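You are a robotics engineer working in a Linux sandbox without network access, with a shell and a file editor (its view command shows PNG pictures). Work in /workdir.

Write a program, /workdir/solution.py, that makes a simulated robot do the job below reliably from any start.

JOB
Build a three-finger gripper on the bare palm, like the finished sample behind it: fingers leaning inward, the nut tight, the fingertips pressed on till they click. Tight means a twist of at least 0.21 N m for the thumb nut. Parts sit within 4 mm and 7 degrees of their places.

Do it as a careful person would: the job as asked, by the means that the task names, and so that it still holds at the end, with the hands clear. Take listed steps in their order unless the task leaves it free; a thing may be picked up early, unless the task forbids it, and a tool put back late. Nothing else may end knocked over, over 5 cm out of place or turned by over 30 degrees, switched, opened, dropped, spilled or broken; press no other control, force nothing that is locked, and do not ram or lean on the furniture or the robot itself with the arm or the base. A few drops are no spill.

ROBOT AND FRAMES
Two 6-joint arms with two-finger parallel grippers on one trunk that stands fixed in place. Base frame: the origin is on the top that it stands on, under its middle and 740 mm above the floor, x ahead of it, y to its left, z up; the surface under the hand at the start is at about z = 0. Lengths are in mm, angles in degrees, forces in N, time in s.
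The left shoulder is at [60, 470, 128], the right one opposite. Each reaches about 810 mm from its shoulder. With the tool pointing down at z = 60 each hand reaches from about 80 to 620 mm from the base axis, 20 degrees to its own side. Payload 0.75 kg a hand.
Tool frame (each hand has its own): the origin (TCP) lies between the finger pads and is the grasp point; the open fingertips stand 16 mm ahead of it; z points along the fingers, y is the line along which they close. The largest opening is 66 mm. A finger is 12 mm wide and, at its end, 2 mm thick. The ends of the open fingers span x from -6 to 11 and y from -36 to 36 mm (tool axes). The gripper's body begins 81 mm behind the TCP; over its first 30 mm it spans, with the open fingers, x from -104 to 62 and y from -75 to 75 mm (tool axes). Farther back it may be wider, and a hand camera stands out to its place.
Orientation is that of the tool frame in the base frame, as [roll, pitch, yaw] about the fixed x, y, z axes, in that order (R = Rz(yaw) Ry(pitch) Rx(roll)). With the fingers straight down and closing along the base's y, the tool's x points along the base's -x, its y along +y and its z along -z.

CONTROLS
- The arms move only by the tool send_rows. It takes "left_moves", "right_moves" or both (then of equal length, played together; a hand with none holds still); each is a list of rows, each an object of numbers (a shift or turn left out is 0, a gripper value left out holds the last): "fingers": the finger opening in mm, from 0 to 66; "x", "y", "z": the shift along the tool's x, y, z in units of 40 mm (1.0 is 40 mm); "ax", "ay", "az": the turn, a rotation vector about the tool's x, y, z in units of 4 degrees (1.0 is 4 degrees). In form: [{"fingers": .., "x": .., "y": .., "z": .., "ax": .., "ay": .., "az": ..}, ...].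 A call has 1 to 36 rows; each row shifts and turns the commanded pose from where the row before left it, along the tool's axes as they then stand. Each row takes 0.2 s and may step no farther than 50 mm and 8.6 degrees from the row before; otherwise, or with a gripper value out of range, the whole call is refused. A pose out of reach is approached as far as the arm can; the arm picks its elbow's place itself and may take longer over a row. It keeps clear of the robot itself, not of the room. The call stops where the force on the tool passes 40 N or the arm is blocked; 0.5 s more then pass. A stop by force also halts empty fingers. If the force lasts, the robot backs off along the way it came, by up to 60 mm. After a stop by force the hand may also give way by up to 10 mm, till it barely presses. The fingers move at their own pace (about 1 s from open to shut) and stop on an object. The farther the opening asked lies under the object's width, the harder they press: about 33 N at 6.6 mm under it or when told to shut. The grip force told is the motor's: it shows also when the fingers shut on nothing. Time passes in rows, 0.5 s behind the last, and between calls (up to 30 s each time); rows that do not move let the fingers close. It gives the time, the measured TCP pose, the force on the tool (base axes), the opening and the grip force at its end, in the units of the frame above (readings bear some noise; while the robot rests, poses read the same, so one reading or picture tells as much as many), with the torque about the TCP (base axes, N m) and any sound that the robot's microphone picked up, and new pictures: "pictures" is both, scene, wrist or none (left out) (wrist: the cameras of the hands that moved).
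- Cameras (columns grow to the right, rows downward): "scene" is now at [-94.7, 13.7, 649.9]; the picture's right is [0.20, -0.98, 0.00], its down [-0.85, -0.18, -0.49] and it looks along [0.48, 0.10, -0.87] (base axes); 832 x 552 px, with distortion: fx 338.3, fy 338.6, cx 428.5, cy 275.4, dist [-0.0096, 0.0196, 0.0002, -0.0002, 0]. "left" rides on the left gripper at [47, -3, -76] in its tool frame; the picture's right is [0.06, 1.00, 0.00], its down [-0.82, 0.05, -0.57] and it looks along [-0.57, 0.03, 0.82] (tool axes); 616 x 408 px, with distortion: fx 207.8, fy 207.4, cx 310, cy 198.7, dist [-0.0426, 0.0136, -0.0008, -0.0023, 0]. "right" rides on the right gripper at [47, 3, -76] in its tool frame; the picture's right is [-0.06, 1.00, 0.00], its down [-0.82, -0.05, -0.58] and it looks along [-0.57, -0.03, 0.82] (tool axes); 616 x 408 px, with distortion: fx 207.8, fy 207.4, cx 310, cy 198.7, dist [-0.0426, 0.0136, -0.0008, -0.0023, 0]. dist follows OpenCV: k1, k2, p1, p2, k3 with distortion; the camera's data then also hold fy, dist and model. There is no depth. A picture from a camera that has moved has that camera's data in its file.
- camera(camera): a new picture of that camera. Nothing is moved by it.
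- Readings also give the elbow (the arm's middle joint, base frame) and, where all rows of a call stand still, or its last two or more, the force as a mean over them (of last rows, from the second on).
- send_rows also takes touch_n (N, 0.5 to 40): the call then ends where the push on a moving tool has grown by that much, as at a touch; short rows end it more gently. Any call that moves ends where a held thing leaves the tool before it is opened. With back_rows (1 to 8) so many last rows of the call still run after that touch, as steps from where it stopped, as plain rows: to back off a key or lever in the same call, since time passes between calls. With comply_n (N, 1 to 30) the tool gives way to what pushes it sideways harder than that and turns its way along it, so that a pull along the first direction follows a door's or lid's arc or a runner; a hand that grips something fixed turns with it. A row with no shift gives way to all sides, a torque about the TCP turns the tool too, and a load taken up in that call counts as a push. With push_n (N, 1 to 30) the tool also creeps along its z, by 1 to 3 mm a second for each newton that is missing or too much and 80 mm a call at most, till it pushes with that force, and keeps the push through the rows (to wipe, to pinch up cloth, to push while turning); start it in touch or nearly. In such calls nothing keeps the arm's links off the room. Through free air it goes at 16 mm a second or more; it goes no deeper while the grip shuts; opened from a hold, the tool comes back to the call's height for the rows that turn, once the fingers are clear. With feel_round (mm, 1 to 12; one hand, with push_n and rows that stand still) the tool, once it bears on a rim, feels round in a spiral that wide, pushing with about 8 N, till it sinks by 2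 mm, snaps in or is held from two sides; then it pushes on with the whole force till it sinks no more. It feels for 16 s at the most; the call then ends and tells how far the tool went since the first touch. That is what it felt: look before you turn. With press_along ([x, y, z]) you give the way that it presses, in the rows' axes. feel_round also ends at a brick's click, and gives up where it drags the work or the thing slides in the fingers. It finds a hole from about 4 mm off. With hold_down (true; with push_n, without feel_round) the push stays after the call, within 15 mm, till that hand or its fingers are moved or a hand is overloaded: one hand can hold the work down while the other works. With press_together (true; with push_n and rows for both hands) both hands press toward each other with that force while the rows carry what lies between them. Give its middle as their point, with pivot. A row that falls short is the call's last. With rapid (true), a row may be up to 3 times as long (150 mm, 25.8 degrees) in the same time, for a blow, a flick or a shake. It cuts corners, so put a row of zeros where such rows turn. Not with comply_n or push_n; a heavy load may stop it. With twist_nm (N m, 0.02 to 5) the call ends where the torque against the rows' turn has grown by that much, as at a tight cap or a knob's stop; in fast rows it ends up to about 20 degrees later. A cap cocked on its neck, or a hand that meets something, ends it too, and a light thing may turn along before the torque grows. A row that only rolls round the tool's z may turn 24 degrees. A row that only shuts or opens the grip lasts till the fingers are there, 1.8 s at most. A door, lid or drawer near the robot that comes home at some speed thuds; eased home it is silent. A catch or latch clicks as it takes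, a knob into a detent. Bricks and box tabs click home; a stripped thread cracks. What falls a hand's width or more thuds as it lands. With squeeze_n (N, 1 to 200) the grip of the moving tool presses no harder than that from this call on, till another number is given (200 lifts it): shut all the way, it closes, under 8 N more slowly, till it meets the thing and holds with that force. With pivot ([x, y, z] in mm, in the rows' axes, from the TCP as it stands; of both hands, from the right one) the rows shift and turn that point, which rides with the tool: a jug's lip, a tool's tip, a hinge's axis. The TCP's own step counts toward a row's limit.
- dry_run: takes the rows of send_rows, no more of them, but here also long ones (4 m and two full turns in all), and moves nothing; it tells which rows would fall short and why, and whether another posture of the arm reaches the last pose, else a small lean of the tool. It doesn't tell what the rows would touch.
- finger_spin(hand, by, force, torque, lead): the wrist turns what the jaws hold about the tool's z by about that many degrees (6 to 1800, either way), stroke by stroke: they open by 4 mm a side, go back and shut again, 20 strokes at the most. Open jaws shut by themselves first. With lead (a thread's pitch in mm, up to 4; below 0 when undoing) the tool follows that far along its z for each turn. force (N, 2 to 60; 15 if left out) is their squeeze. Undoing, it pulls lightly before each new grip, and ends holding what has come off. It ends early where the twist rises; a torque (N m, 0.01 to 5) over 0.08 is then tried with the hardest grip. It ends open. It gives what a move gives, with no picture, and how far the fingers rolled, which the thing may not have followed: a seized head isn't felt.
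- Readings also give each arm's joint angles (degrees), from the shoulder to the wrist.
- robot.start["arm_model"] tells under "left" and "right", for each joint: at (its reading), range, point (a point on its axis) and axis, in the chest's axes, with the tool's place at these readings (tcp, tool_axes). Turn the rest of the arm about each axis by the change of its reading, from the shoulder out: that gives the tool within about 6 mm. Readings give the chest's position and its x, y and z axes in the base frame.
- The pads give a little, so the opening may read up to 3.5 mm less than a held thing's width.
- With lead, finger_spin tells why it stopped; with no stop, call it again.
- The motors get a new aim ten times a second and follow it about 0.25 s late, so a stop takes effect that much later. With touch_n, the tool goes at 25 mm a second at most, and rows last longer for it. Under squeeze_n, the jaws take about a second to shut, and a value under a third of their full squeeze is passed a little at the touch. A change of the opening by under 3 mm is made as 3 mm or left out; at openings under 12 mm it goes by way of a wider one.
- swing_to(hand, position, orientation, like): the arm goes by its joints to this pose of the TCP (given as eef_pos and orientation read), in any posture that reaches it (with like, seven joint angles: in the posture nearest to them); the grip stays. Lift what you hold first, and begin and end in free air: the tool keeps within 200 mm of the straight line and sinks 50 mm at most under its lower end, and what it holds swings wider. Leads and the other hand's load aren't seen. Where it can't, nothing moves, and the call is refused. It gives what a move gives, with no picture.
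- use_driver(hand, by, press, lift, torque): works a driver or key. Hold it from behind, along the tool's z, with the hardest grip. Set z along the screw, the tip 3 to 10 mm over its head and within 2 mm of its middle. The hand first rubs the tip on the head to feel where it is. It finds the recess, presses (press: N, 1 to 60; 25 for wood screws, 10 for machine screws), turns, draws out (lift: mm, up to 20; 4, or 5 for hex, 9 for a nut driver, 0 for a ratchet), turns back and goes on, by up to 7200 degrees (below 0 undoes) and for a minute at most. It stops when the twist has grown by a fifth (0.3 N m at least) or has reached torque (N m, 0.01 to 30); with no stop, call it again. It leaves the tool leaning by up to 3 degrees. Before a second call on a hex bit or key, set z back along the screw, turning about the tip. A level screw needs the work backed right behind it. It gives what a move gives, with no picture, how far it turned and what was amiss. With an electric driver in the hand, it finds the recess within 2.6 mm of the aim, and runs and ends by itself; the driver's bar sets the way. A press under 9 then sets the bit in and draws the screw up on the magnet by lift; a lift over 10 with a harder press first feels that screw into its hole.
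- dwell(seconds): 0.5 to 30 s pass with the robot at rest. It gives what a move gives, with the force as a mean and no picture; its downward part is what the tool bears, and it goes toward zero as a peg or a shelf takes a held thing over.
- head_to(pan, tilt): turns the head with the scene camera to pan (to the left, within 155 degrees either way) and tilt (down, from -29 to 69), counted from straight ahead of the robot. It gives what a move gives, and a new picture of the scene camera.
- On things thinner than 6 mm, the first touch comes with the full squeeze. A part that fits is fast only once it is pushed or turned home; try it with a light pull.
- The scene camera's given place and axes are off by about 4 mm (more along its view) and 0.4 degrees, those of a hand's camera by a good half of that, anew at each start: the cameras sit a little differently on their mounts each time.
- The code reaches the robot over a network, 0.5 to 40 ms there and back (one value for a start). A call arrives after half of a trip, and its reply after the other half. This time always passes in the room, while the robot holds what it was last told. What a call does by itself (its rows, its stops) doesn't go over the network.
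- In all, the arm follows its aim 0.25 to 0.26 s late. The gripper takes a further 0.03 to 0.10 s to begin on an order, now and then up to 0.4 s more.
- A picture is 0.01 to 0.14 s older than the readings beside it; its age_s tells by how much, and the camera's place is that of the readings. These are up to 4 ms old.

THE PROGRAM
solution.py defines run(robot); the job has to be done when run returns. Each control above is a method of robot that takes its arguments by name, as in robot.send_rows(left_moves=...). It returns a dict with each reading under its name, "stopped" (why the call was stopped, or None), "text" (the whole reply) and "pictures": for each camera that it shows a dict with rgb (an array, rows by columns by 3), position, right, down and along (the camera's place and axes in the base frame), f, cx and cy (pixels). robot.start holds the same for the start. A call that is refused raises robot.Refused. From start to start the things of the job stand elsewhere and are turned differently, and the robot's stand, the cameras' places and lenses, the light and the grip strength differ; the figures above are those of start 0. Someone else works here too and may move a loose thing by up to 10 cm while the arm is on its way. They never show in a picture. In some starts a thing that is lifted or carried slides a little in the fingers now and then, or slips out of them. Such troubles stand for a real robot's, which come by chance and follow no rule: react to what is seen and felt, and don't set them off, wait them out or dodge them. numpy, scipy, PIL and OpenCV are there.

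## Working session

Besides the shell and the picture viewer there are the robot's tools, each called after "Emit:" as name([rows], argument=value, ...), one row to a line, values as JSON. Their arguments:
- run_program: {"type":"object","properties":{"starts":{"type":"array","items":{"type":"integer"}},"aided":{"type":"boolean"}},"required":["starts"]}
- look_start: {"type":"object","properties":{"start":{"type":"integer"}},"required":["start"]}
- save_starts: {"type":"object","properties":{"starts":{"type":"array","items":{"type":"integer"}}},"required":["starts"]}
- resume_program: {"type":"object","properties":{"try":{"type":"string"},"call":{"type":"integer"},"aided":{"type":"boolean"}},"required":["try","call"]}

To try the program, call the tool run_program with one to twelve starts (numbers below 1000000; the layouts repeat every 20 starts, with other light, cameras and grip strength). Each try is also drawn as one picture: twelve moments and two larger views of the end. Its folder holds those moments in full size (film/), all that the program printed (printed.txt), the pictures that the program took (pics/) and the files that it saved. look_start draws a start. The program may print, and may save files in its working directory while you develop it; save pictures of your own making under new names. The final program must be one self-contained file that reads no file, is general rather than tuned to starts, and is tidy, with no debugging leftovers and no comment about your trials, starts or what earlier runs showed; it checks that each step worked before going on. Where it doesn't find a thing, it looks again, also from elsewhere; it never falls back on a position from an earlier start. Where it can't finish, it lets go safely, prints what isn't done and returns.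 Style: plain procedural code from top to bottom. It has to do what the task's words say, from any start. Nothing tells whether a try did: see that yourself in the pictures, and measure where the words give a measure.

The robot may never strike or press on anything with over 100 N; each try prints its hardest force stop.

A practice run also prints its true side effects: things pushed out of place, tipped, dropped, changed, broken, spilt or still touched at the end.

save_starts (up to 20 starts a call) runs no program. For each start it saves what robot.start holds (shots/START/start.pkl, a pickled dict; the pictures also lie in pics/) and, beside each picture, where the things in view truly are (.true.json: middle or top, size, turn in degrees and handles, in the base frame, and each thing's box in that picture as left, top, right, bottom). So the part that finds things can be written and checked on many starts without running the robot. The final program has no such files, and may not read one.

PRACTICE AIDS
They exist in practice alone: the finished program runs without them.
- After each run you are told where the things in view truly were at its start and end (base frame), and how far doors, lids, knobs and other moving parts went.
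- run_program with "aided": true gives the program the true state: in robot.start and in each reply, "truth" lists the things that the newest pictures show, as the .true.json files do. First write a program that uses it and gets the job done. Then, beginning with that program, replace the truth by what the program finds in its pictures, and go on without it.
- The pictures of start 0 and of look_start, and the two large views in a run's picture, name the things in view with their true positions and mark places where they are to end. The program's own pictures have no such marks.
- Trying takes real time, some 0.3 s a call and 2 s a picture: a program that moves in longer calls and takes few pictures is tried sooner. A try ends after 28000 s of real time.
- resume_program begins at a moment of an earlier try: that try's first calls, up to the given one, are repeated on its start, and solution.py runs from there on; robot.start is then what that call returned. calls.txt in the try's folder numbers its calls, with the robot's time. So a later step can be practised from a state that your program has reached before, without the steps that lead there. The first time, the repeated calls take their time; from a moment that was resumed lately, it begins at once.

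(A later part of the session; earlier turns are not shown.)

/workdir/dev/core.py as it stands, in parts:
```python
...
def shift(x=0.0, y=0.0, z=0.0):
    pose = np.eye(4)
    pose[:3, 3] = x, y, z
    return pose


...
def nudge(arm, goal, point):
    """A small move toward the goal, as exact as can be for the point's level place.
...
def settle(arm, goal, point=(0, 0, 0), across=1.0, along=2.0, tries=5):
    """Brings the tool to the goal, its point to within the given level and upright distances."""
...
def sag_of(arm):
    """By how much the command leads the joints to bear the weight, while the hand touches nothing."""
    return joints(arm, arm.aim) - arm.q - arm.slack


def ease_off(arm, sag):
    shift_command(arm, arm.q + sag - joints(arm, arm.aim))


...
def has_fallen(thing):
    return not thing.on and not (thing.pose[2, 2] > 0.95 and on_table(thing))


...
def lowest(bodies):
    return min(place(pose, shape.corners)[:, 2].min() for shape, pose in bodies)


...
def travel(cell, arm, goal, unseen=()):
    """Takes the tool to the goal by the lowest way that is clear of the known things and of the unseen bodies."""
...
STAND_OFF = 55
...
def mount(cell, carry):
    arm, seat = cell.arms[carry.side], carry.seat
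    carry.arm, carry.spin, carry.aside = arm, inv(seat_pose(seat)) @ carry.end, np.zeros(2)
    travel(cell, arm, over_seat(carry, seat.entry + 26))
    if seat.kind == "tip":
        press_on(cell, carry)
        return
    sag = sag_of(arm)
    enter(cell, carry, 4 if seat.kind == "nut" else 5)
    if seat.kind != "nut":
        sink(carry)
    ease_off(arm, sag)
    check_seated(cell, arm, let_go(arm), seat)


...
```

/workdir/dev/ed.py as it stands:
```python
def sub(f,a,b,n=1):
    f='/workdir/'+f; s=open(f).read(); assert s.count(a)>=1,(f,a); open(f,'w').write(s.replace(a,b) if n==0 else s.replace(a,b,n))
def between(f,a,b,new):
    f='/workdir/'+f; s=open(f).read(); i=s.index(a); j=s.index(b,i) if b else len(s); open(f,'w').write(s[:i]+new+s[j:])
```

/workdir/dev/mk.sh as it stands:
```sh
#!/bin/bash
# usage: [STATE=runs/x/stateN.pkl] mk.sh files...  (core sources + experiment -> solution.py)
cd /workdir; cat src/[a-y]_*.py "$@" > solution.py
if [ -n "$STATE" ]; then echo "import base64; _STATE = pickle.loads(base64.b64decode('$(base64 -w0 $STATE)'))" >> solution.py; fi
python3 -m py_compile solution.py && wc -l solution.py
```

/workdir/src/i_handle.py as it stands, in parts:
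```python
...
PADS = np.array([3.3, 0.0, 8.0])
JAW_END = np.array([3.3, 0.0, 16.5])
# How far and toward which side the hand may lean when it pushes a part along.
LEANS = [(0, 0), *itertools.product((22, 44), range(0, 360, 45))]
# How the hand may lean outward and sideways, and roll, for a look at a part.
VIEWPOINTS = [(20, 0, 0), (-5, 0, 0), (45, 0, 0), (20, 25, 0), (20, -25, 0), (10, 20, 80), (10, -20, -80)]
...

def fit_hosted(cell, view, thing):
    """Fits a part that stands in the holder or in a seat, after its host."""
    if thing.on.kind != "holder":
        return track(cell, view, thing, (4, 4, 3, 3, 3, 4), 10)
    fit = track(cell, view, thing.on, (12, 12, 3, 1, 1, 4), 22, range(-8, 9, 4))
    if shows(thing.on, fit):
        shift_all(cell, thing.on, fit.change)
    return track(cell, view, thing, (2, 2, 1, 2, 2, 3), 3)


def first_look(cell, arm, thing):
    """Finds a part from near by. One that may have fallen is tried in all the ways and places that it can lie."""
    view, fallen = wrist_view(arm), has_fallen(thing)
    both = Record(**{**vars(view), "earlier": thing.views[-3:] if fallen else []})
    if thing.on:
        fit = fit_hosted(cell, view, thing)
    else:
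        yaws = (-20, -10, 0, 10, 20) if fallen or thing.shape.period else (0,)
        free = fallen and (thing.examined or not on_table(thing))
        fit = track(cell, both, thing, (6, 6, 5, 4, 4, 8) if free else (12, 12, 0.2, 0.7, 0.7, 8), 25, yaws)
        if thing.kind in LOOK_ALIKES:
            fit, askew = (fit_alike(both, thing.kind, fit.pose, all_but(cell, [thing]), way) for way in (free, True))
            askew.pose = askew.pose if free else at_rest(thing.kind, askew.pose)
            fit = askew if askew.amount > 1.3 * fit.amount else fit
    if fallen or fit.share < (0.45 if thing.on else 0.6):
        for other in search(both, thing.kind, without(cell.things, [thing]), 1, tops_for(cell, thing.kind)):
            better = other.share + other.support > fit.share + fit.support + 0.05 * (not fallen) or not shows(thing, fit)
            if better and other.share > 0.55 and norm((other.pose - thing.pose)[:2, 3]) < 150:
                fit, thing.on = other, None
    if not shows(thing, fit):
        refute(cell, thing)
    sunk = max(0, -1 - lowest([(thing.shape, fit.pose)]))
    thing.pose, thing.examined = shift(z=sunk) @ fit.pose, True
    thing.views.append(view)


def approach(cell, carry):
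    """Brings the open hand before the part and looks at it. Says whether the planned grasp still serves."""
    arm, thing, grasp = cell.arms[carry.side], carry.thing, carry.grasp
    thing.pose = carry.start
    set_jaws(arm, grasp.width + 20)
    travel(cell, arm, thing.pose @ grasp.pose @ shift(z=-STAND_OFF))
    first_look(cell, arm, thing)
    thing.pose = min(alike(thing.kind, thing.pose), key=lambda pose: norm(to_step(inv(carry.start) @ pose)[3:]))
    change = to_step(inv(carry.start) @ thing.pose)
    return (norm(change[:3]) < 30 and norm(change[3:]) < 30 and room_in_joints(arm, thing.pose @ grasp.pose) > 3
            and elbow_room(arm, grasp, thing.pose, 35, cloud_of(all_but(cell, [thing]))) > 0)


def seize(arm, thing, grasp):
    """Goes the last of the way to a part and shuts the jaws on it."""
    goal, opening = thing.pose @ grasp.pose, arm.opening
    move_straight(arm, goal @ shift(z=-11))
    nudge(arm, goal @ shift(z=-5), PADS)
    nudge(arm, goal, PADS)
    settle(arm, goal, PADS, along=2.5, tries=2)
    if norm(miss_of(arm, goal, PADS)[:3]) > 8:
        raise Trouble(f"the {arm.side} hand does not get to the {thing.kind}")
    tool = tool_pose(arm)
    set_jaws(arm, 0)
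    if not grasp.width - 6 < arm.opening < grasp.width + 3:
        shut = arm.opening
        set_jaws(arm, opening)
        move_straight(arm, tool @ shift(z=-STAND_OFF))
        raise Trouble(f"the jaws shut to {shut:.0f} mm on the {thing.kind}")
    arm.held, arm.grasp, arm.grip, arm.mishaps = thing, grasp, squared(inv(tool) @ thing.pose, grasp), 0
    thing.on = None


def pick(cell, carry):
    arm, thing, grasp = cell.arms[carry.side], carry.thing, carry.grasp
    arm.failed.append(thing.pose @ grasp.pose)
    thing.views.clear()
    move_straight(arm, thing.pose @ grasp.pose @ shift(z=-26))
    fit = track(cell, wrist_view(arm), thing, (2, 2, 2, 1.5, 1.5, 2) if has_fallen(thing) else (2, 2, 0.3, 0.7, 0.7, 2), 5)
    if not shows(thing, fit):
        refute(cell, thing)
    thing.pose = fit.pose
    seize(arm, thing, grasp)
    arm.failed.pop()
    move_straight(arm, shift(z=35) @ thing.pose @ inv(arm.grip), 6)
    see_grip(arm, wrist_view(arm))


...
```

```bash
cd /workdir && PYTHONPATH=dev python3 - <<'E'
from ed import *
f='src/i_handle.py'
sub(f,'''    sunk = max(0, -1 - lowest([(thing.shape, fit.pose)]))
    thing.pose, thing.examined = shift(z=sunk) @ fit.pose, True
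''','''    thing.pose, thing.examined = above_table(thing.shape, fit.pose), True
''')
sub(f,'''def fit_hosted(''','''def above_table(shape, pose):
    return shift(z=max(0, -1 - lowest([(shape, pose)]))) @ pose


def fit_hosted(''')
sub(f,'''    thing.pose = fit.pose
    seize(''','''    thing.pose = above_table(thing.shape, fit.pose) if has_fallen(thing) else fit.pose
    seize(''')
sub(f,'''    """Goes the last of the way to a part and shuts the jaws on it."""''','''    """Goes the last of the way to a part, or until the jaws' ends bear on something, and shuts the jaws on it."""''')
sub(f,'''    nudge(arm, goal, PADS)
    settle(arm, goal, PADS, along=2.5, tries=2)
''','''    sag = sag_of(arm)
    nudge(arm, goal, PADS)
    if arm.force[2] < BEARING:
        settle(arm, goal, PADS, along=2.5, tries=2)
    if arm.force[2] > BEARING:
        ease_off(arm, sag)
''')
sub(f,'''JAW_END = np.array([3.3, 0.0, 16.5])
''','''JAW_END = np.array([3.3, 0.0, 16.5])
# An upward force beyond what the joints' friction feigns.
BEARING = 12.0
''')
sub(f,'''    travel(cell, arm, thing.pose @ grasp.pose @ shift(z=-STAND_OFF))
    first_look''','''    arm.failed.append(thing.pose @ grasp.pose)
    travel(cell, arm, thing.pose @ grasp.pose @ shift(z=-STAND_OFF))
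    arm.failed.pop()
    first_look''')
E
grep -n "BEARING" src/*.py | head; dev/mk.sh dev/x_trace.py
```

```text
src/i_handle.py:8:BEARING = 12.0
src/i_handle.py:86:    if arm.force[2] < BEARING:
src/i_handle.py:88:    if arm.force[2] > BEARING:
2271 solution.py
```

Emit:
run_program(starts=[225,236,237,238,239,240,241,242,243,244,245,246])

```text
start 225: the program ran to its end; ended at 799 s after 521 calls; force stops 0; side effects: none; picture: runs/038_start225/film.png
truly, at the start (base frame, mm): gripper palm middle [349.0, -89.0, 48.0], turned -71.0 degrees; clamp plate middle [391.0, 120.0, 11.0], turned 6.0 degrees; knuckle middle [432.0, 230.0, 19.0], turned -119.0 degrees; gripper finger middle [378.0, -247.0, 55.0], turned -88.0 degrees; knuckle middle [245.0, 48.0, 19.0], turned 120.0 degrees; gripper finger middle [381.0, -302.0, 55.0], turned -88.0 degrees; knuckle middle [496.0, 236.0, 19.0], turned 135.0 degrees; gripper finger middle [383.0, -357.0, 55.0], turned -88.0 degrees; thumb nut middle [465.0, 160.0, 8.0], turned -75.0 degrees; rubber fingertip middle [156.0, -156.0, 14.0], turned -112.0 degrees; rubber fingertip middle [147.0, -215.0, 14.0], turned 132.0 degrees; rubber fingertip middle [154.0, -301.0, 14.0], turned -78.0 degrees; finger holder middle [381.0, -305.0, 12.0], turned -88.0 degrees; safety goggles middle [640.0, -590.0, 37.0], turned -77.0 degrees
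truly, at the end (base frame, mm): gripper palm middle [348.0, -90.0, 48.0], turned -72.0 degrees; clamp plate middle [348.0, -89.0, 69.0], turned -49.0 degrees; knuckle middle [340.0, -130.0, 65.0], turned -102.0 degrees; gripper finger middle [339.0, -134.0, 115.0], turned -102.0 degrees; knuckle middle [318.0, -64.0, 65.0], turned 138.0 degrees; gripper finger middle [315.0, -61.0, 115.0], turned 139.0 degrees; knuckle middle [386.0, -77.0, 65.0], turned 18.0 degrees; gripper finger middle [391.0, -75.0, 115.0], turned 17.0 degrees; thumb nut middle [348.0, -90.0, 87.0], turned 177.0 degrees; rubber fingertip middle [321.0, -66.0, 168.0], turned -145.0 degrees; rubber fingertip middle [382.0, -78.0, 168.0], turned 16.0 degrees; rubber fingertip middle [341.0, -126.0, 168.0], turned -58.0 degrees; finger holder middle [379.0, -306.0, 12.0], turned -87.0 degrees; safety goggles middle [640.0, -590.0, 37.0], turned -77.0 degrees; calculator middle [640.0, 490.0, 10.0], turned -91.0 degrees
The gripper is built.

start 236: the program ran to its end; ended at 718 s after 489 calls; force stops 0; side effects: none; picture: runs/038_start236/film.png
truly, at the start (base frame, mm): gripper palm middle [333.0, -5.0, 48.0], turned -103.0 degrees; clamp plate middle [438.0, 190.0, 11.0], turned 42.0 degrees; knuckle middle [430.0, 287.0, 19.0], turned -157.0 degrees; gripper finger middle [391.0, -148.0, 55.0], turned -62.0 degrees; knuckle middle [497.0, 362.0, 19.0], turned 39.0 degrees; gripper finger middle [417.0, -196.0, 55.0], turned -62.0 degrees; knuckle middle [321.0, 258.0, 19.0], turned -164.0 degrees; gripper finger middle [443.0, -245.0, 55.0], turned -62.0 degrees; thumb nut middle [261.0, 151.0, 8.0], turned 144.0 degrees; rubber fingertip middle [222.0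, -161.0, 14.0], turned -55.0 degrees; rubber fingertip middle [303.0, -190.0, 14.0], turned -61.0 degrees; rubber fingertip middle [225.0, -280.0, 14.0], turned -112.0 degrees; finger holder middle [419.0, -199.0, 12.0], turned -62.0 degrees
truly, at the end (base frame, mm): gripper palm middle [332.0, -7.0, 48.0], turned -105.0 degrees; clamp plate middle [332.0, -6.0, 69.0], turned 14.0 degrees; knuckle middle [322.0, 33.0, 65.0], turned 105.0 degrees; gripper finger middle [301.0, -39.0, 115.0], turned -135.0 degrees; knuckle middle [371.0, -17.0, 65.0], turned -15.0 degrees; gripper finger middle [376.0, -18.0, 115.0], turned -16.0 degrees; knuckle middle [304.0, -36.0, 65.0], turned -135.0 degrees; gripper finger middle [321.0, 37.0, 115.0], turned 107.0 degrees; thumb nut middle [332.0, -7.0, 87.0], turned 158.0 degrees; rubber fingertip middle [307.0, -33.0, 168.0], turned -26.0 degrees; rubber fingertip middle [368.0, -15.0, 168.0], turned -2.0 degrees; rubber fingertip middle [324.0, 29.0, 168.0], turned -37.0 degrees; safety goggles middle [640.0, -540.0, 37.0], turned -77.0 degrees; finger holder middle [417.0, -200.0, 12.0], turned -62.0 degrees
The gripper is built.

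start 237: the program ran to its end; ended at 736 s after 481 calls; force stops 0; side effects: none; picture: runs/038_start237/film.png
truly, at the start (base frame, mm): gripper palm middle [269.0, -121.0, 48.0], turned -65.0 degrees; clamp plate middle [294.0, 171.0, 11.0], turned -63.0 degrees; knuckle middle [256.0, 61.0, 19.0], turned -59.0 degrees; gripper finger middle [393.0, -257.0, 55.0], turned -94.0 degrees; knuckle middle [421.0, -6.0, 19.0], turned -144.0 degrees; gripper finger middle [390.0, -312.0, 55.0], turned -94.0 degrees; knuckle middle [195.0, 20.0, 19.0], turned -115.0 degrees; gripper finger middle [386.0, -367.0, 55.0], turned -94.0 degrees; thumb nut middle [332.0, 36.0, 8.0], turned -25.0 degrees; rubber fingertip middle [323.0, -243.0, 14.0], turned -65.0 degrees; rubber fingertip middle [316.0, -292.0, 14.0], turned -91.0 degrees; rubber fingertip middle [95.0, -325.0, 14.0], turned -72.0 degrees; finger holder middle [389.0, -316.0, 12.0], turned -94.0 degrees; calculator middle [590.0, 440.0, 10.0], turned -91.0 degrees
truly, at the end (base frame, mm): gripper palm middle [268.0, -122.0, 48.0], turned -65.0 degrees; clamp plate middle [268.0, -122.0, 69.0], turned 3.0 degrees; knuckle middle [235.0, -99.0, 65.0], turned 145.0 degrees; gripper finger middle [264.0, -166.0, 115.0], turned -95.0 degrees; knuckle middle [305.0, -104.0, 65.0], turned 25.0 degrees; gripper finger middle [232.0, -96.0, 115.0], turned 145.0 degrees; knuckle middle [265.0, -162.0, 65.0], turned -95.0 degrees; gripper finger middle [309.0, -102.0, 115.0], turned 26.0 degrees; thumb nut middle [268.0, -122.0, 87.0], turned -40.0 degrees; rubber fingertip middle [238.0, -101.0, 168.0], turned -40.0 degrees; rubber fingertip middle [265.0, -158.0, 168.0], turned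 -34.0 degrees; rubber fingertip middle [301.0, -106.0, 168.0], turned -126.0 degrees; finger holder middle [388.0, -316.0, 12.0], turned -94.0 degrees; safety goggles middle [590.0, -640.0, 37.0], turned -77.0 degrees; calculator middle [590.0, 440.0, 10.0], turned -91.0 degrees
The gripper is built.

start 238: the program ran to its end; ended at 840 s after 559 calls; force stops 0; side effects: none; picture: runs/038_start238/film.png
truly, at the start (base frame, mm): gripper palm middle [296.0, 60.0, 48.0], turned -80.0 degrees; clamp plate middle [343.0, 275.0, 11.0], turned 115.0 degrees; knuckle middle [117.0, 217.0, 19.0], turned 175.0 degrees; gripper finger middle [399.0, -83.0, 55.0], turned -88.0 degrees; knuckle middle [301.0, 361.0, 19.0], turned -38.0 degrees; gripper finger middle [400.0, -138.0, 55.0], turned -88.0 degrees; knuckle middle [161.0, 61.0, 19.0], turned 71.0 degrees; gripper finger middle [402.0, -193.0, 55.0], turned -88.0 degrees; thumb nut middle [379.0, 421.0, 8.0], turned -52.0 degrees; rubber fingertip middle [319.0, -72.0, 14.0], turned -124.0 degrees; rubber fingertip middle [328.0, -177.0, 14.0], turned -109.0 degrees; rubber fingertip middle [273.0, -63.0, 14.0], turned -62.0 degrees; finger holder middle [400.0, -142.0, 12.0], turned -88.0 degrees
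truly, at the end (base frame, mm): gripper palm middle [296.0, 60.0, 48.0], turned -81.0 degrees; clamp plate middle [296.0, 59.0, 69.0], turned 66.0 degrees; knuckle middle [282.0, 23.0, 65.0], turned -111.0 degrees; gripper finger middle [340.0, 67.0, 115.0], turned 9.0 degrees; knuckle middle [336.0, 66.0, 65.0], turned 9.0 degrees; gripper finger middle [268.0, 94.0, 115.0], turned 130.0 degrees; knuckle middle [270.0, 90.0, 65.0], turned 129.0 degrees; gripper finger middle [281.0, 19.0, 115.0], turned -111.0 degrees; thumb nut middle [296.0, 60.0, 87.0], turned -121.0 degrees; rubber fingertip middle [284.0, 26.0, 168.0], turned -115.0 degrees; rubber fingertip middle [332.0, 65.0, 168.0], turned -143.0 degrees; rubber fingertip middle [273.0, 88.0, 168.0], turned -158.0 degrees; safety goggles middle [640.0, -440.0, 37.0], turned -77.0 degrees; finger holder middle [400.0, -142.0, 12.0], turned -88.0 degrees
The gripper is built.

start 239: the program ran to its end; ended at 779 s after 531 calls; force stops 0; side effects: none; picture: runs/038_start239/film.png
truly, at the start (base frame, mm): gripper palm middle [357.0, 111.0, 48.0], turned -87.0 degrees; clamp plate middle [351.0, 313.0, 11.0], turned 38.0 degrees; knuckle middle [127.0, 258.0, 19.0], turned 140.0 degrees; gripper finger middle [349.0, -76.0, 55.0], turned -62.0 degrees; knuckle middle [445.0, 268.0, 19.0], turned -67.0 degrees; gripper finger middle [375.0, -125.0, 55.0], turned -62.0 degrees; knuckle middle [217.0, 116.0, 19.0], turned 95.0 degrees; gripper finger middle [400.0, -174.0, 55.0], turned -62.0 degrees; thumb nut middle [278.0, 414.0, 8.0], turned -7.0 degrees; rubber fingertip middle [209.0, -33.0, 14.0], turned -72.0 degrees; rubber fingertip middle [192.0, -118.0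, 14.0], turned -42.0 degrees; rubber fingertip middle [276.0, -213.0, 14.0], turned -105.0 degrees; finger holder middle [376.0, -128.0, 12.0], turned -62.0 degrees
truly, at the end (base frame, mm): gripper palm middle [355.0, 111.0, 48.0], turned -88.0 degrees; clamp plate middle [355.0, 111.0, 69.0], turned 40.0 degrees; knuckle middle [337.0, 76.0, 65.0], turned -118.0 degrees; gripper finger middle [400.0, 113.0, 115.0], turned 2.0 degrees; knuckle middle [396.0, 113.0, 65.0], turned 2.0 degrees; gripper finger middle [332.0, 149.0, 115.0], turned 122.0 degrees; knuckle middle [335.0, 145.0, 65.0], turned 122.0 degrees; gripper finger middle [335.0, 72.0, 115.0], turned -120.0 degrees; thumb nut middle [355.0, 111.0, 87.0], turned -66.0 degrees; rubber fingertip middle [336.0, 142.0, 168.0], turned -55.0 degrees; rubber fingertip middle [339.0, 79.0, 168.0], turned -12.0 degrees; rubber fingertip middle [392.0, 113.0, 168.0], turned -75.0 degrees; safety goggles middle [640.0, -440.0, 37.0], turned -77.0 degrees; finger holder middle [375.0, -129.0, 12.0], turned -63.0 degrees
The gripper is built.

start 240: the program ran to its end; ended at 798 s after 525 calls; force stops 0; side effects: none; picture: runs/038_start240/film.png
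truly, at the start (base frame, mm): gripper palm middle [280.0, -63.0, 48.0], turned -68.0 degrees; clamp plate middle [207.0, 264.0, 11.0], turned 74.0 degrees; knuckle middle [124.0, 85.0, 19.0], turned -113.0 degrees; gripper finger middle [452.0, -229.0, 55.0], turned -67.0 degrees; knuckle middle [424.0, -93.0, 19.0], turned -142.0 degrees; gripper finger middle [474.0, -280.0, 55.0], turned -67.0 degrees; knuckle middle [437.0, 77.0, 19.0], turned -81.0 degrees; gripper finger middle [496.0, -330.0, 55.0], turned -67.0 degrees; thumb nut middle [348.0, 185.0, 8.0], turned -125.0 degrees; rubber fingertip middle [330.0, -201.0, 14.0], turned -76.0 degrees; rubber fingertip middle [319.0, -298.0, 14.0], turned 113.0 degrees; rubber fingertip middle [190.0, -228.0, 14.0], turned -124.0 degrees; finger holder middle [475.0, -283.0, 12.0], turned -67.0 degrees
truly, at the end (base frame, mm): gripper palm middle [280.0, -64.0, 48.0], turned -68.0 degrees; clamp plate middle [280.0, -65.0, 69.0], turned 126.0 degrees; knuckle middle [248.0, -39.0, 65.0], turned 142.0 degrees; gripper finger middle [273.0, -109.0, 115.0], turned -99.0 degrees; knuckle middle [274.0, -104.0, 65.0], turned -98.0 degrees; gripper finger middle [245.0, -36.0, 115.0], turned 141.0 degrees; knuckle middle [317.0, -49.0, 65.0], turned 22.0 degrees; gripper finger middle [321.0, -47.0, 115.0], turned 22.0 degrees; thumb nut middle [280.0, -64.0, 87.0], turned -165.0 degrees; rubber fingertip middle [274.0, -100.0, 168.0], turned -39.0 degrees; rubber fingertip middle [313.0, -50.0, 168.0], turned 104.0 degrees; rubber fingertip middle [251.0, -42.0, 168.0], turned -117.0 degrees; finger holder middle [473.0, -284.0, 12.0], turned -67.0 degrees; safety goggles middle [640.0, -590.0, 37.0], turned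 -77.0 degrees; calculator middle [640.0, 490.0, 10.0], turned -91.0 degrees
The gripper is built.

start 241: the program ran to its end; ended at 747 s after 502 calls; force stops 0; side effects: none; picture: runs/038_start241/film.png
truly, at the start (base frame, mm): gripper palm middle [241.0, -92.0, 48.0], turned 120.0 degrees; clamp plate middle [455.0, -58.0, 11.0], turned -71.0 degrees; knuckle middle [344.0, 163.0, 19.0], turned -106.0 degrees; gripper finger middle [334.0, -241.0, 55.0], turned -69.0 degrees; knuckle middle [433.0, 30.0, 19.0], turned 96.0 degrees; gripper finger middle [354.0, -293.0, 55.0], turned -69.0 degrees; knuckle middle [91.0, 102.0, 19.0], turned 15.0 degrees; gripper finger middle [373.0, -344.0, 55.0], turned -69.0 degrees; thumb nut middle [396.0, 144.0, 8.0], turned -7.0 degrees; rubber fingertip middle [176.0, -236.0, 14.0], turned -77.0 degrees; rubber fingertip middle [196.0, -346.0, 14.0], turned -103.0 degrees; rubber fingertip middle [133.0, -321.0, 14.0], turned -84.0 degrees; finger holder middle [355.0, -296.0, 12.0], turned -69.0 degrees; calculator middle [640.0, 440.0, 10.0], turned -91.0 degrees
truly, at the end (base frame, mm): gripper palm middle [241.0, -92.0, 48.0], turned 120.0 degrees; clamp plate middle [241.0, -92.0, 69.0], turned -53.0 degrees; knuckle middle [205.0, -112.0, 65.0], turned -150.0 degrees; gripper finger middle [202.0, -114.0, 115.0], turned -150.0 degrees; knuckle middle [241.0, -52.0, 65.0], turned 90.0 degrees; gripper finger middle [280.0, -114.0, 115.0], turned -30.0 degrees; knuckle middle [276.0, -112.0, 65.0], turned -30.0 degrees; gripper finger middle [241.0, -47.0, 115.0], turned 90.0 degrees; thumb nut middle [241.0, -92.0, 87.0], turned -53.0 degrees; rubber fingertip middle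 [273.0, -110.0, 168.0], turned -80.0 degrees; rubber fingertip middle [241.0, -56.0, 168.0], turned -58.0 degrees; rubber fingertip middle [209.0, -110.0, 168.0], turned -44.0 degrees; finger holder middle [354.0, -296.0, 12.0], turned -69.0 degrees; safety goggles middle [640.0, -640.0, 37.0], turned -77.0 degrees
The gripper is built.

start 242: the program ran to its end; ended at 771 s after 504 calls; force stops 0; side effects: none; picture: runs/038_start242/film.png
truly, at the start (base frame, mm): gripper palm middle [269.0, -64.0, 48.0], turned -94.0 degrees; clamp plate middle [436.0, 101.0, 11.0], turned 141.0 degrees; knuckle middle [429.0, 182.0, 19.0], turned -47.0 degrees; gripper finger middle [489.0, -68.0, 55.0], turned -87.0 degrees; knuckle middle [388.0, 9.0, 19.0], turned -123.0 degrees; gripper finger middle [492.0, -123.0, 55.0], turned -87.0 degrees; knuckle middle [268.0, 321.0, 19.0], turned -96.0 degrees; gripper finger middle [495.0, -178.0, 55.0], turned -87.0 degrees; thumb nut middle [329.0, 127.0, 8.0], turned -44.0 degrees; rubber fingertip middle [134.0, -132.0, 14.0], turned 37.0 degrees; rubber fingertip middle [201.0, -240.0, 14.0], turned 15.0 degrees; rubber fingertip middle [137.0, -274.0, 14.0], turned -90.0 degrees; finger holder middle [492.0, -127.0, 12.0], turned -87.0 degrees
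truly, at the end (base frame, mm): gripper palm middle [269.0, -64.0, 48.0], turned -95.0 degrees; clamp plate middle [269.0, -65.0, 69.0], turned 123.0 degrees; knuckle middle [309.0, -67.0, 65.0], turned -5.0 degrees; gripper finger middle [314.0, -67.0, 115.0], turned -4.0 degrees; knuckle middle [246.0, -97.0, 65.0], turned -125.0 degrees; gripper finger middle [250.0, -23.0, 115.0], turned 115.0 degrees; knuckle middle [252.0, -28.0, 65.0], turned 115.0 degrees; gripper finger middle [243.0, -100.0, 115.0], turned -125.0 degrees; thumb nut middle [269.0, -64.0, 87.0], turned -82.0 degrees; rubber fingertip middle [248.0, -94.0, 168.0], turned 17.0 degrees; rubber fingertip middle [305.0, -67.0, 168.0], turned 25.0 degrees; rubber fingertip middle [253.0, -31.0, 168.0], turned -110.0 degrees; safety goggles middle [640.0, -540.0, 37.0], turned -77.0 degrees
The gripper is built.

start 243: the program ran to its end; ended at 794 s after 548 calls; force stops 0; side effects: none; picture: runs/038_start243/film.png
truly, at the start (base frame, mm): gripper palm middle [278.0, -44.0, 48.0], turned 151.0 degrees; clamp plate middle [305.0, 119.0, 11.0], turned -151.0 degrees; knuckle middle [432.0, 97.0, 19.0], turned 28.0 degrees; gripper finger middle [390.0, -191.0, 55.0], turned -76.0 degrees; knuckle middle [444.0, 19.0, 19.0], turned 25.0 degrees; gripper finger middle [403.0, -245.0, 55.0], turned -76.0 degrees; knuckle middle [341.0, 335.0, 19.0], turned -72.0 degrees; gripper finger middle [416.0, -298.0, 55.0], turned -76.0 degrees; thumb nut middle [213.0, 122.0, 8.0], turned 84.0 degrees; rubber fingertip middle [142.0, -103.0, 14.0], turned -67.0 degrees; rubber fingertip middle [274.0, -207.0, 14.0], turned -107.0 degrees; rubber fingertip middle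 [104.0, -301.0, 14.0], turned -65.0 degrees; finger holder middle [404.0, -248.0, 12.0], turned -76.0 degrees
truly, at the end (base frame, mm): gripper palm middle [278.0, -49.0, 48.0], turned 149.0 degrees; clamp plate middle [277.0, -50.0, 69.0], turned -152.0 degrees; knuckle middle [258.0, -14.0, 65.0], turned 119.0 degrees; gripper finger middle [255.0, -88.0, 115.0], turned -121.0 degrees; knuckle middle [318.0, -50.0, 65.0], turned -1.0 degrees; gripper finger middle [323.0, -50.0, 115.0], turned -1.0 degrees; knuckle middle [257.0, -84.0, 65.0], turned -121.0 degrees; gripper finger middle [256.0, -10.0, 115.0], turned 119.0 degrees; thumb nut middle [278.0, -49.0, 87.0], turned 39.0 degrees; rubber fingertip middle [260.0, -81.0, 168.0], turned -82.0 degrees; rubber fingertip middle [314.0, -50.0, 168.0], turned -79.0 degrees; rubber fingertip middle [260.0, -17.0, 168.0], turned -96.0 degrees; safety goggles middle [590.0, -540.0, 37.0], turned -77.0 degrees; finger holder middle [402.0, -249.0, 12.0], turned -76.0 degrees; calculator middle [590.0, 540.0, 10.0], turned -91.0 degrees
The gripper is built.

start 244: the program ran to its end; ended at 774 s after 491 calls; force stops 0; side effects: none; picture: runs/038_start244/film.png
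truly, at the start (base frame, mm): gripper palm middle [162.0, -58.0, 48.0], turned -171.0 degrees; clamp plate middle [387.0, -45.0, 11.0], turned 26.0 degrees; knuckle middle [298.0, -136.0, 19.0], turned -172.0 degrees; gripper finger middle [363.0, -229.0, 55.0], turned -112.0 degrees; knuckle middle [118.0, 220.0, 19.0], turned 83.0 degrees; gripper finger middle [342.0, -280.0, 55.0], turned -112.0 degrees; knuckle middle [357.0, 229.0, 19.0], turned -2.0 degrees; gripper finger middle [321.0, -331.0, 55.0], turned -112.0 degrees; thumb nut middle [264.0, 116.0, 8.0], turned -85.0 degrees; rubber fingertip middle [32.0, -103.0, 14.0], turned -10.0 degrees; rubber fingertip middle [100.0, -181.0, 14.0], turned -1.0 degrees; rubber fingertip middle [90.0, -241.0, 14.0], turned -127.0 degrees; finger holder middle [341.0, -283.0, 12.0], turned -112.0 degrees
truly, at the end (base frame, mm): gripper palm middle [162.0, -62.0, 48.0], turned -175.0 degrees; clamp plate middle [163.0, -62.0, 69.0], turned 47.0 degrees; knuckle middle [126.0, -45.0, 65.0], turned 154.0 degrees; gripper finger middle [165.0, -106.0, 115.0], turned -85.0 degrees; knuckle middle [165.0, -101.0, 65.0], turned -85.0 degrees; gripper finger middle [122.0, -43.0, 115.0], turned 154.0 degrees; knuckle middle [195.0, -39.0, 65.0], turned 35.0 degrees; gripper finger middle [199.0, -36.0, 115.0], turned 36.0 degrees; thumb nut middle [162.0, -62.0, 87.0], turned -125.0 degrees; rubber fingertip middle [192.0, -41.0, 168.0], turned 144.0 degrees; rubber fingertip middle [165.0, -97.0, 168.0], turned 5.0 degrees; rubber fingertip middle [129.0, -46.0, 168.0], turned -123.0 degrees; finger holder middle [340.0, -285.0, 12.0], turned -112.0 degrees; safety goggles middle [540.0, -590.0, 37.0], turned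 -77.0 degrees; calculator middle [540.0, 490.0, 10.0], turned -91.0 degrees
The gripper is built.

start 245: the program ran to its end; ended at 996 s after 615 calls; force stops 0; side effects: none; picture: runs/038_start245/film.png
truly, at the start (base frame, mm): gripper palm middle [349.0, -89.0, 48.0], turned -71.0 degrees; clamp plate middle [391.0, 120.0, 11.0], turned 6.0 degrees; knuckle middle [432.0, 230.0, 19.0], turned -119.0 degrees; gripper finger middle [378.0, -247.0, 55.0], turned -88.0 degrees; knuckle middle [245.0, 48.0, 19.0], turned 120.0 degrees; gripper finger middle [381.0, -302.0, 55.0], turned -88.0 degrees; knuckle middle [496.0, 236.0, 19.0], turned 135.0 degrees; gripper finger middle [383.0, -357.0, 55.0], turned -88.0 degrees; thumb nut middle [465.0, 160.0, 8.0], turned -75.0 degrees; rubber fingertip middle [156.0, -156.0, 14.0], turned -112.0 degrees; rubber fingertip middle [147.0, -215.0, 14.0], turned 132.0 degrees; rubber fingertip middle [154.0, -301.0, 14.0], turned -78.0 degrees; finger holder middle [381.0, -305.0, 12.0], turned -88.0 degrees
truly, at the end (base frame, mm): gripper palm middle [442.0, -93.0, 48.0], turned -72.0 degrees; clamp plate middle [442.0, -93.0, 69.0], turned 13.0 degrees; knuckle middle [434.0, -132.0, 65.0], turned -102.0 degrees; gripper finger middle [433.0, -136.0, 115.0], turned -103.0 degrees; knuckle middle [412.0, -66.0, 65.0], turned 138.0 degrees; gripper finger middle [485.0, -79.0, 115.0], turned 18.0 degrees; knuckle middle [480.0, -80.0, 65.0], turned 18.0 degrees; gripper finger middle [409.0, -63.0, 115.0], turned 138.0 degrees; thumb nut middle [442.0, -93.0, 87.0], turned -150.0 degrees; rubber fingertip middle [415.0, -68.0, 168.0], turned -79.0 degrees; rubber fingertip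 middle [435.0, -128.0, 168.0], turned 76.0 degrees; rubber fingertip middle [477.0, -81.0, 168.0], turned 62.0 degrees; finger holder middle [380.0, -306.0, 12.0], turned -88.0 degrees; safety goggles middle [640.0, -590.0, 37.0], turned -77.0 degrees; calculator middle [640.0, 490.0, 10.0], turned -91.0 degrees
Trouble: the palm is not where it was seen
Trouble: the finger does not show in the hand
Trouble: the right arm has no clear way
The gripper is built.

start 246: the program ran to its end; ended at 832 s after 517 calls; force stops 0; side effects: none; picture: runs/038_start246/film.png
truly, at the start (base frame, mm): gripper palm middle [166.0, -17.0, 48.0], turned -69.0 degrees; clamp plate middle [-103.0, 290.0, 11.0], turned 152.0 degrees; knuckle middle [38.0, -176.0, 19.0], turned -122.0 degrees; gripper finger middle [318.0, -156.0, 9.0], turned 70.0 degrees; knuckle middle [323.0, -38.0, 19.0], turned -147.0 degrees; gripper finger middle [285.0, -258.0, 55.0], turned -118.0 degrees; knuckle middle [315.0, 277.0, 19.0], turned -138.0 degrees; gripper finger middle [260.0, -307.0, 55.0], turned -118.0 degrees; thumb nut middle [81.0, 227.0, 8.0], turned -161.0 degrees; rubber fingertip middle [31.0, -104.0, 14.0], turned -125.0 degrees; rubber fingertip middle [105.0, -136.0, 14.0], turned 121.0 degrees; rubber fingertip middle [76.0, -255.0, 14.0], turned -35.0 degrees; finger holder middle [284.0, -261.0, 12.0], turned -118.0 degrees
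truly, at the end (base frame, mm): gripper palm middle [167.0, -18.0, 48.0], turned -71.0 degrees; clamp plate middle [167.0, -19.0, 69.0], turned -146.0 degrees; knuckle middle [205.0, -5.0, 65.0], turned 19.0 degrees; gripper finger middle [157.0, -62.0, 115.0], turned -101.0 degrees; knuckle middle [158.0, -58.0, 65.0], turned -101.0 degrees; gripper finger middle [133.0, 11.0, 115.0], turned 138.0 degrees; knuckle middle [136.0, 8.0, 65.0], turned 139.0 degrees; gripper finger middle [209.0, -4.0, 115.0], turned 20.0 degrees; thumb nut middle [167.0, -18.0, 87.0], turned -177.0 degrees; rubber fingertip middle [201.0, -7.0, 168.0], turned 21.0 degrees; rubber fingertip middle [139.0, 5.0, 168.0], turned 93.0 degrees; rubber fingertip middle [159.0, -54.0, 168.0], turned -46.0 degrees; safety goggles middle [490.0, -540.0, 37.0], turned -77.0 degrees; finger holder middle [283.0, -262.0, 12.0], turned -118.0 degrees; calculator middle [490.0, 540.0, 10.0], turned -91.0 degrees
The gripper is built.
```

```bash
cd /workdir; python3 dev/sum.py runs/038_start245 | cut -c1-260; grep -a -B7 -A3 "TROUBLE" runs/038_start245/out.txt | cut -c1-220; for d in runs/038_*; do echo $d $(grep -a -c TROUBLE $d/out.txt) $(grep -a "END real" $d/out.txt); done
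```

```text
== runs/038_start245
 !!9 calibrate : the palm is not where it was seen; 38 knuckle r p15  | 0/0.8(16N) OK; 64 knuckle l p0 RELAY ; 83 knuckle r p0  | OK; 113 knuckle l p0 RELAY 
; 132 knuckle r p-15  | OK; 163 plate r p30  | OK; 193 nut l p0 RELAY ; 213 nut r p15  | OK h7.92 s s s h5.6 s s s h3.02 s s ~0.30 ~0.25 ~0.17 ~0.21 ~0.32 ~0.39 T h1.03
; 369 finger r p0  !!382 see_grip : the finger does not show in the hand [387 inspect] [396 look_around]; 396 finger r p0  | OK; 412 finger r p-15  | 2/1.0(16N) OK
; 445 finger r p15  !!446 travel : the right arm has no clear way [452 inspect] [461 look_around]; 461 finger r p-15  | OK; 491 tip r p15  | 5/2.5(13N) 4/2.6(13N) snap
; 530 tip r p15  | 3/2.8(13N) snap 0/0.9(14N); 571 tip r p15  | snap [604 inspect]
615 END real 1291s clock 996.3
  0 back_off
  6 survey palm 348 -88 19/1; plate 392 119 0/0; knuckle 243 55 119/0; knuckle 430 221 -121/0; knuckle 492 240 134/0; nut 465 158 0/0; holder 379 -303 92/0; finger* 382 -357 -87/0; finger* 379 -302 -87/0; finger* 376 -24
  6 calibrate
  9  mount [1.69 2.13 1.06 0.01 0.19 0.19] 0.98
  9  track palm share 0.17 amt 40 cover 0.49 [ 56.78 -14.2   25.44   0.31  -2.23  -7.82]
  9  TROUBLE in calibrate : the palm is not where it was seen
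  9 back_off
 14  track palm share 0.48 amt 81 cover 0.73 [85.49 -1.26  0.   -0.   -0.03 -4.1 ]
 14 survey palm 433 -89 15/0; plate 392 119 0/0; knuckle 243 55 119/0; knuckle 430 221 -121/0; knuckle 492 240 134/0; nut 465 158 0/0; holder 379 -303 92/0; finger* 382 -357 -87/0; finger* 379 -302 -87/0; finger* 376 -24
--
372  first finger share 0.76 [ 381. -240.   54.] tilt 1
372 pick
374  track finger share 0.77 amt 73 cover 0.85 [-0.12 -0.75  0.22 -0.57 -0.13 -0.14]
376  nudge [ 2.13  0.71 -3.26] -> [ 1.13  0.18  0.88  0.1  -0.21  0.33] F [ 1.  -0.2  1.1]
377  nudge [ 1.15  0.18 -4.12] -> [-0.98 -0.67 -0.17  0.18 -0.    0.23] F [1.6 0.2 0.6]
378  nudge [-0.98 -0.67 -0.17] -> [ 0.97  1.14  3.13  0.75 -0.75 -0.15] F [-2.3 -1.5 -0.6]
379  nudge [0.97 1.14 3.13] -> [ 2.01  1.68  3.57  0.97 -1.04 -0.13] F [-1.9 -2.  -0.6]
382  TROUBLE in see_grip : the finger does not show in the hand
382 back_off
387 survey palm 449 -88 17/0; plate* 450 -88 17/0; knuckle* 414 -55 137/0; knuckle* 439 -135 -103/0; knuckle* 496 -73 18/0; nut* 450 -88 17/0; holder 384 -299 92/1; finger* 387 -353 -87/1; finger* 384 -298 -87/1; finger 
387 inspect
--
440  lower -3.5 at [0.65 0.59 2.4 ] rot [-0.39  0.07 -0.16] F [-8.1 -7.2  9.5]
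441  lower -3.6 at [0.75 0.68 2.4 ] rot [-0.39  0.07 -0.06] F [-5.6 -2.9 15.8]
442  let_go
445   track palm share 0.81 amt 168 cover 0.69 [ 0.35  0.14  0.17  0.15 -0.18  0.43]
445   seatfit finger share 0.73 cover 0.84 [ 0.64 -0.08 -0.35 -0.1  -0.95  0.36] True
445  SEATED finger None
445 plan finger right pitch 15 w 24.4 cost 14.37 from [ 432.79 -132.5    66.23] to [405.42 -53.61  66.6 ] seat tilt 1>1 2.8s real 961s
446  TROUBLE in travel : the right arm has no clear way
446 back_off
452 survey palm 449 -88 17/1; plate* 450 -88 17/1; knuckle* 414 -55 137/1; knuckle* 439 -135 -102/1; knuckle* 496 -73 18/1; nut* 450 -88 17/1; holder 385 -299 93/1; finger* 388 -353 -86/1; finger* 496 -73 18/1; finger* 4
452 inspect
runs/038_start225 0 521 END real 1057s clock 799.0
runs/038_start236 0 489 END real 948s clock 718.4
runs/038_start237 0 481 END real 982s clock 735.5
runs/038_start238 1 559 END real 1154s clock 839.9
runs/038_start239 0 531 END real 1012s clock 779.3
runs/038_start240 0 525 END real 1045s clock 798.0
runs/038_start241 0 502 END real 988s clock 747.4
runs/038_start242 0 504 END real 1032s clock 771.1
runs/038_start243 0 548 END real 1055s clock 793.9
runs/038_start244 0 491 END real 1067s clock 773.9
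runs/038_start245 3 615 END real 1291s clock 996.3
runs/038_start246 1 517 END real 1147s clock 832.4
```

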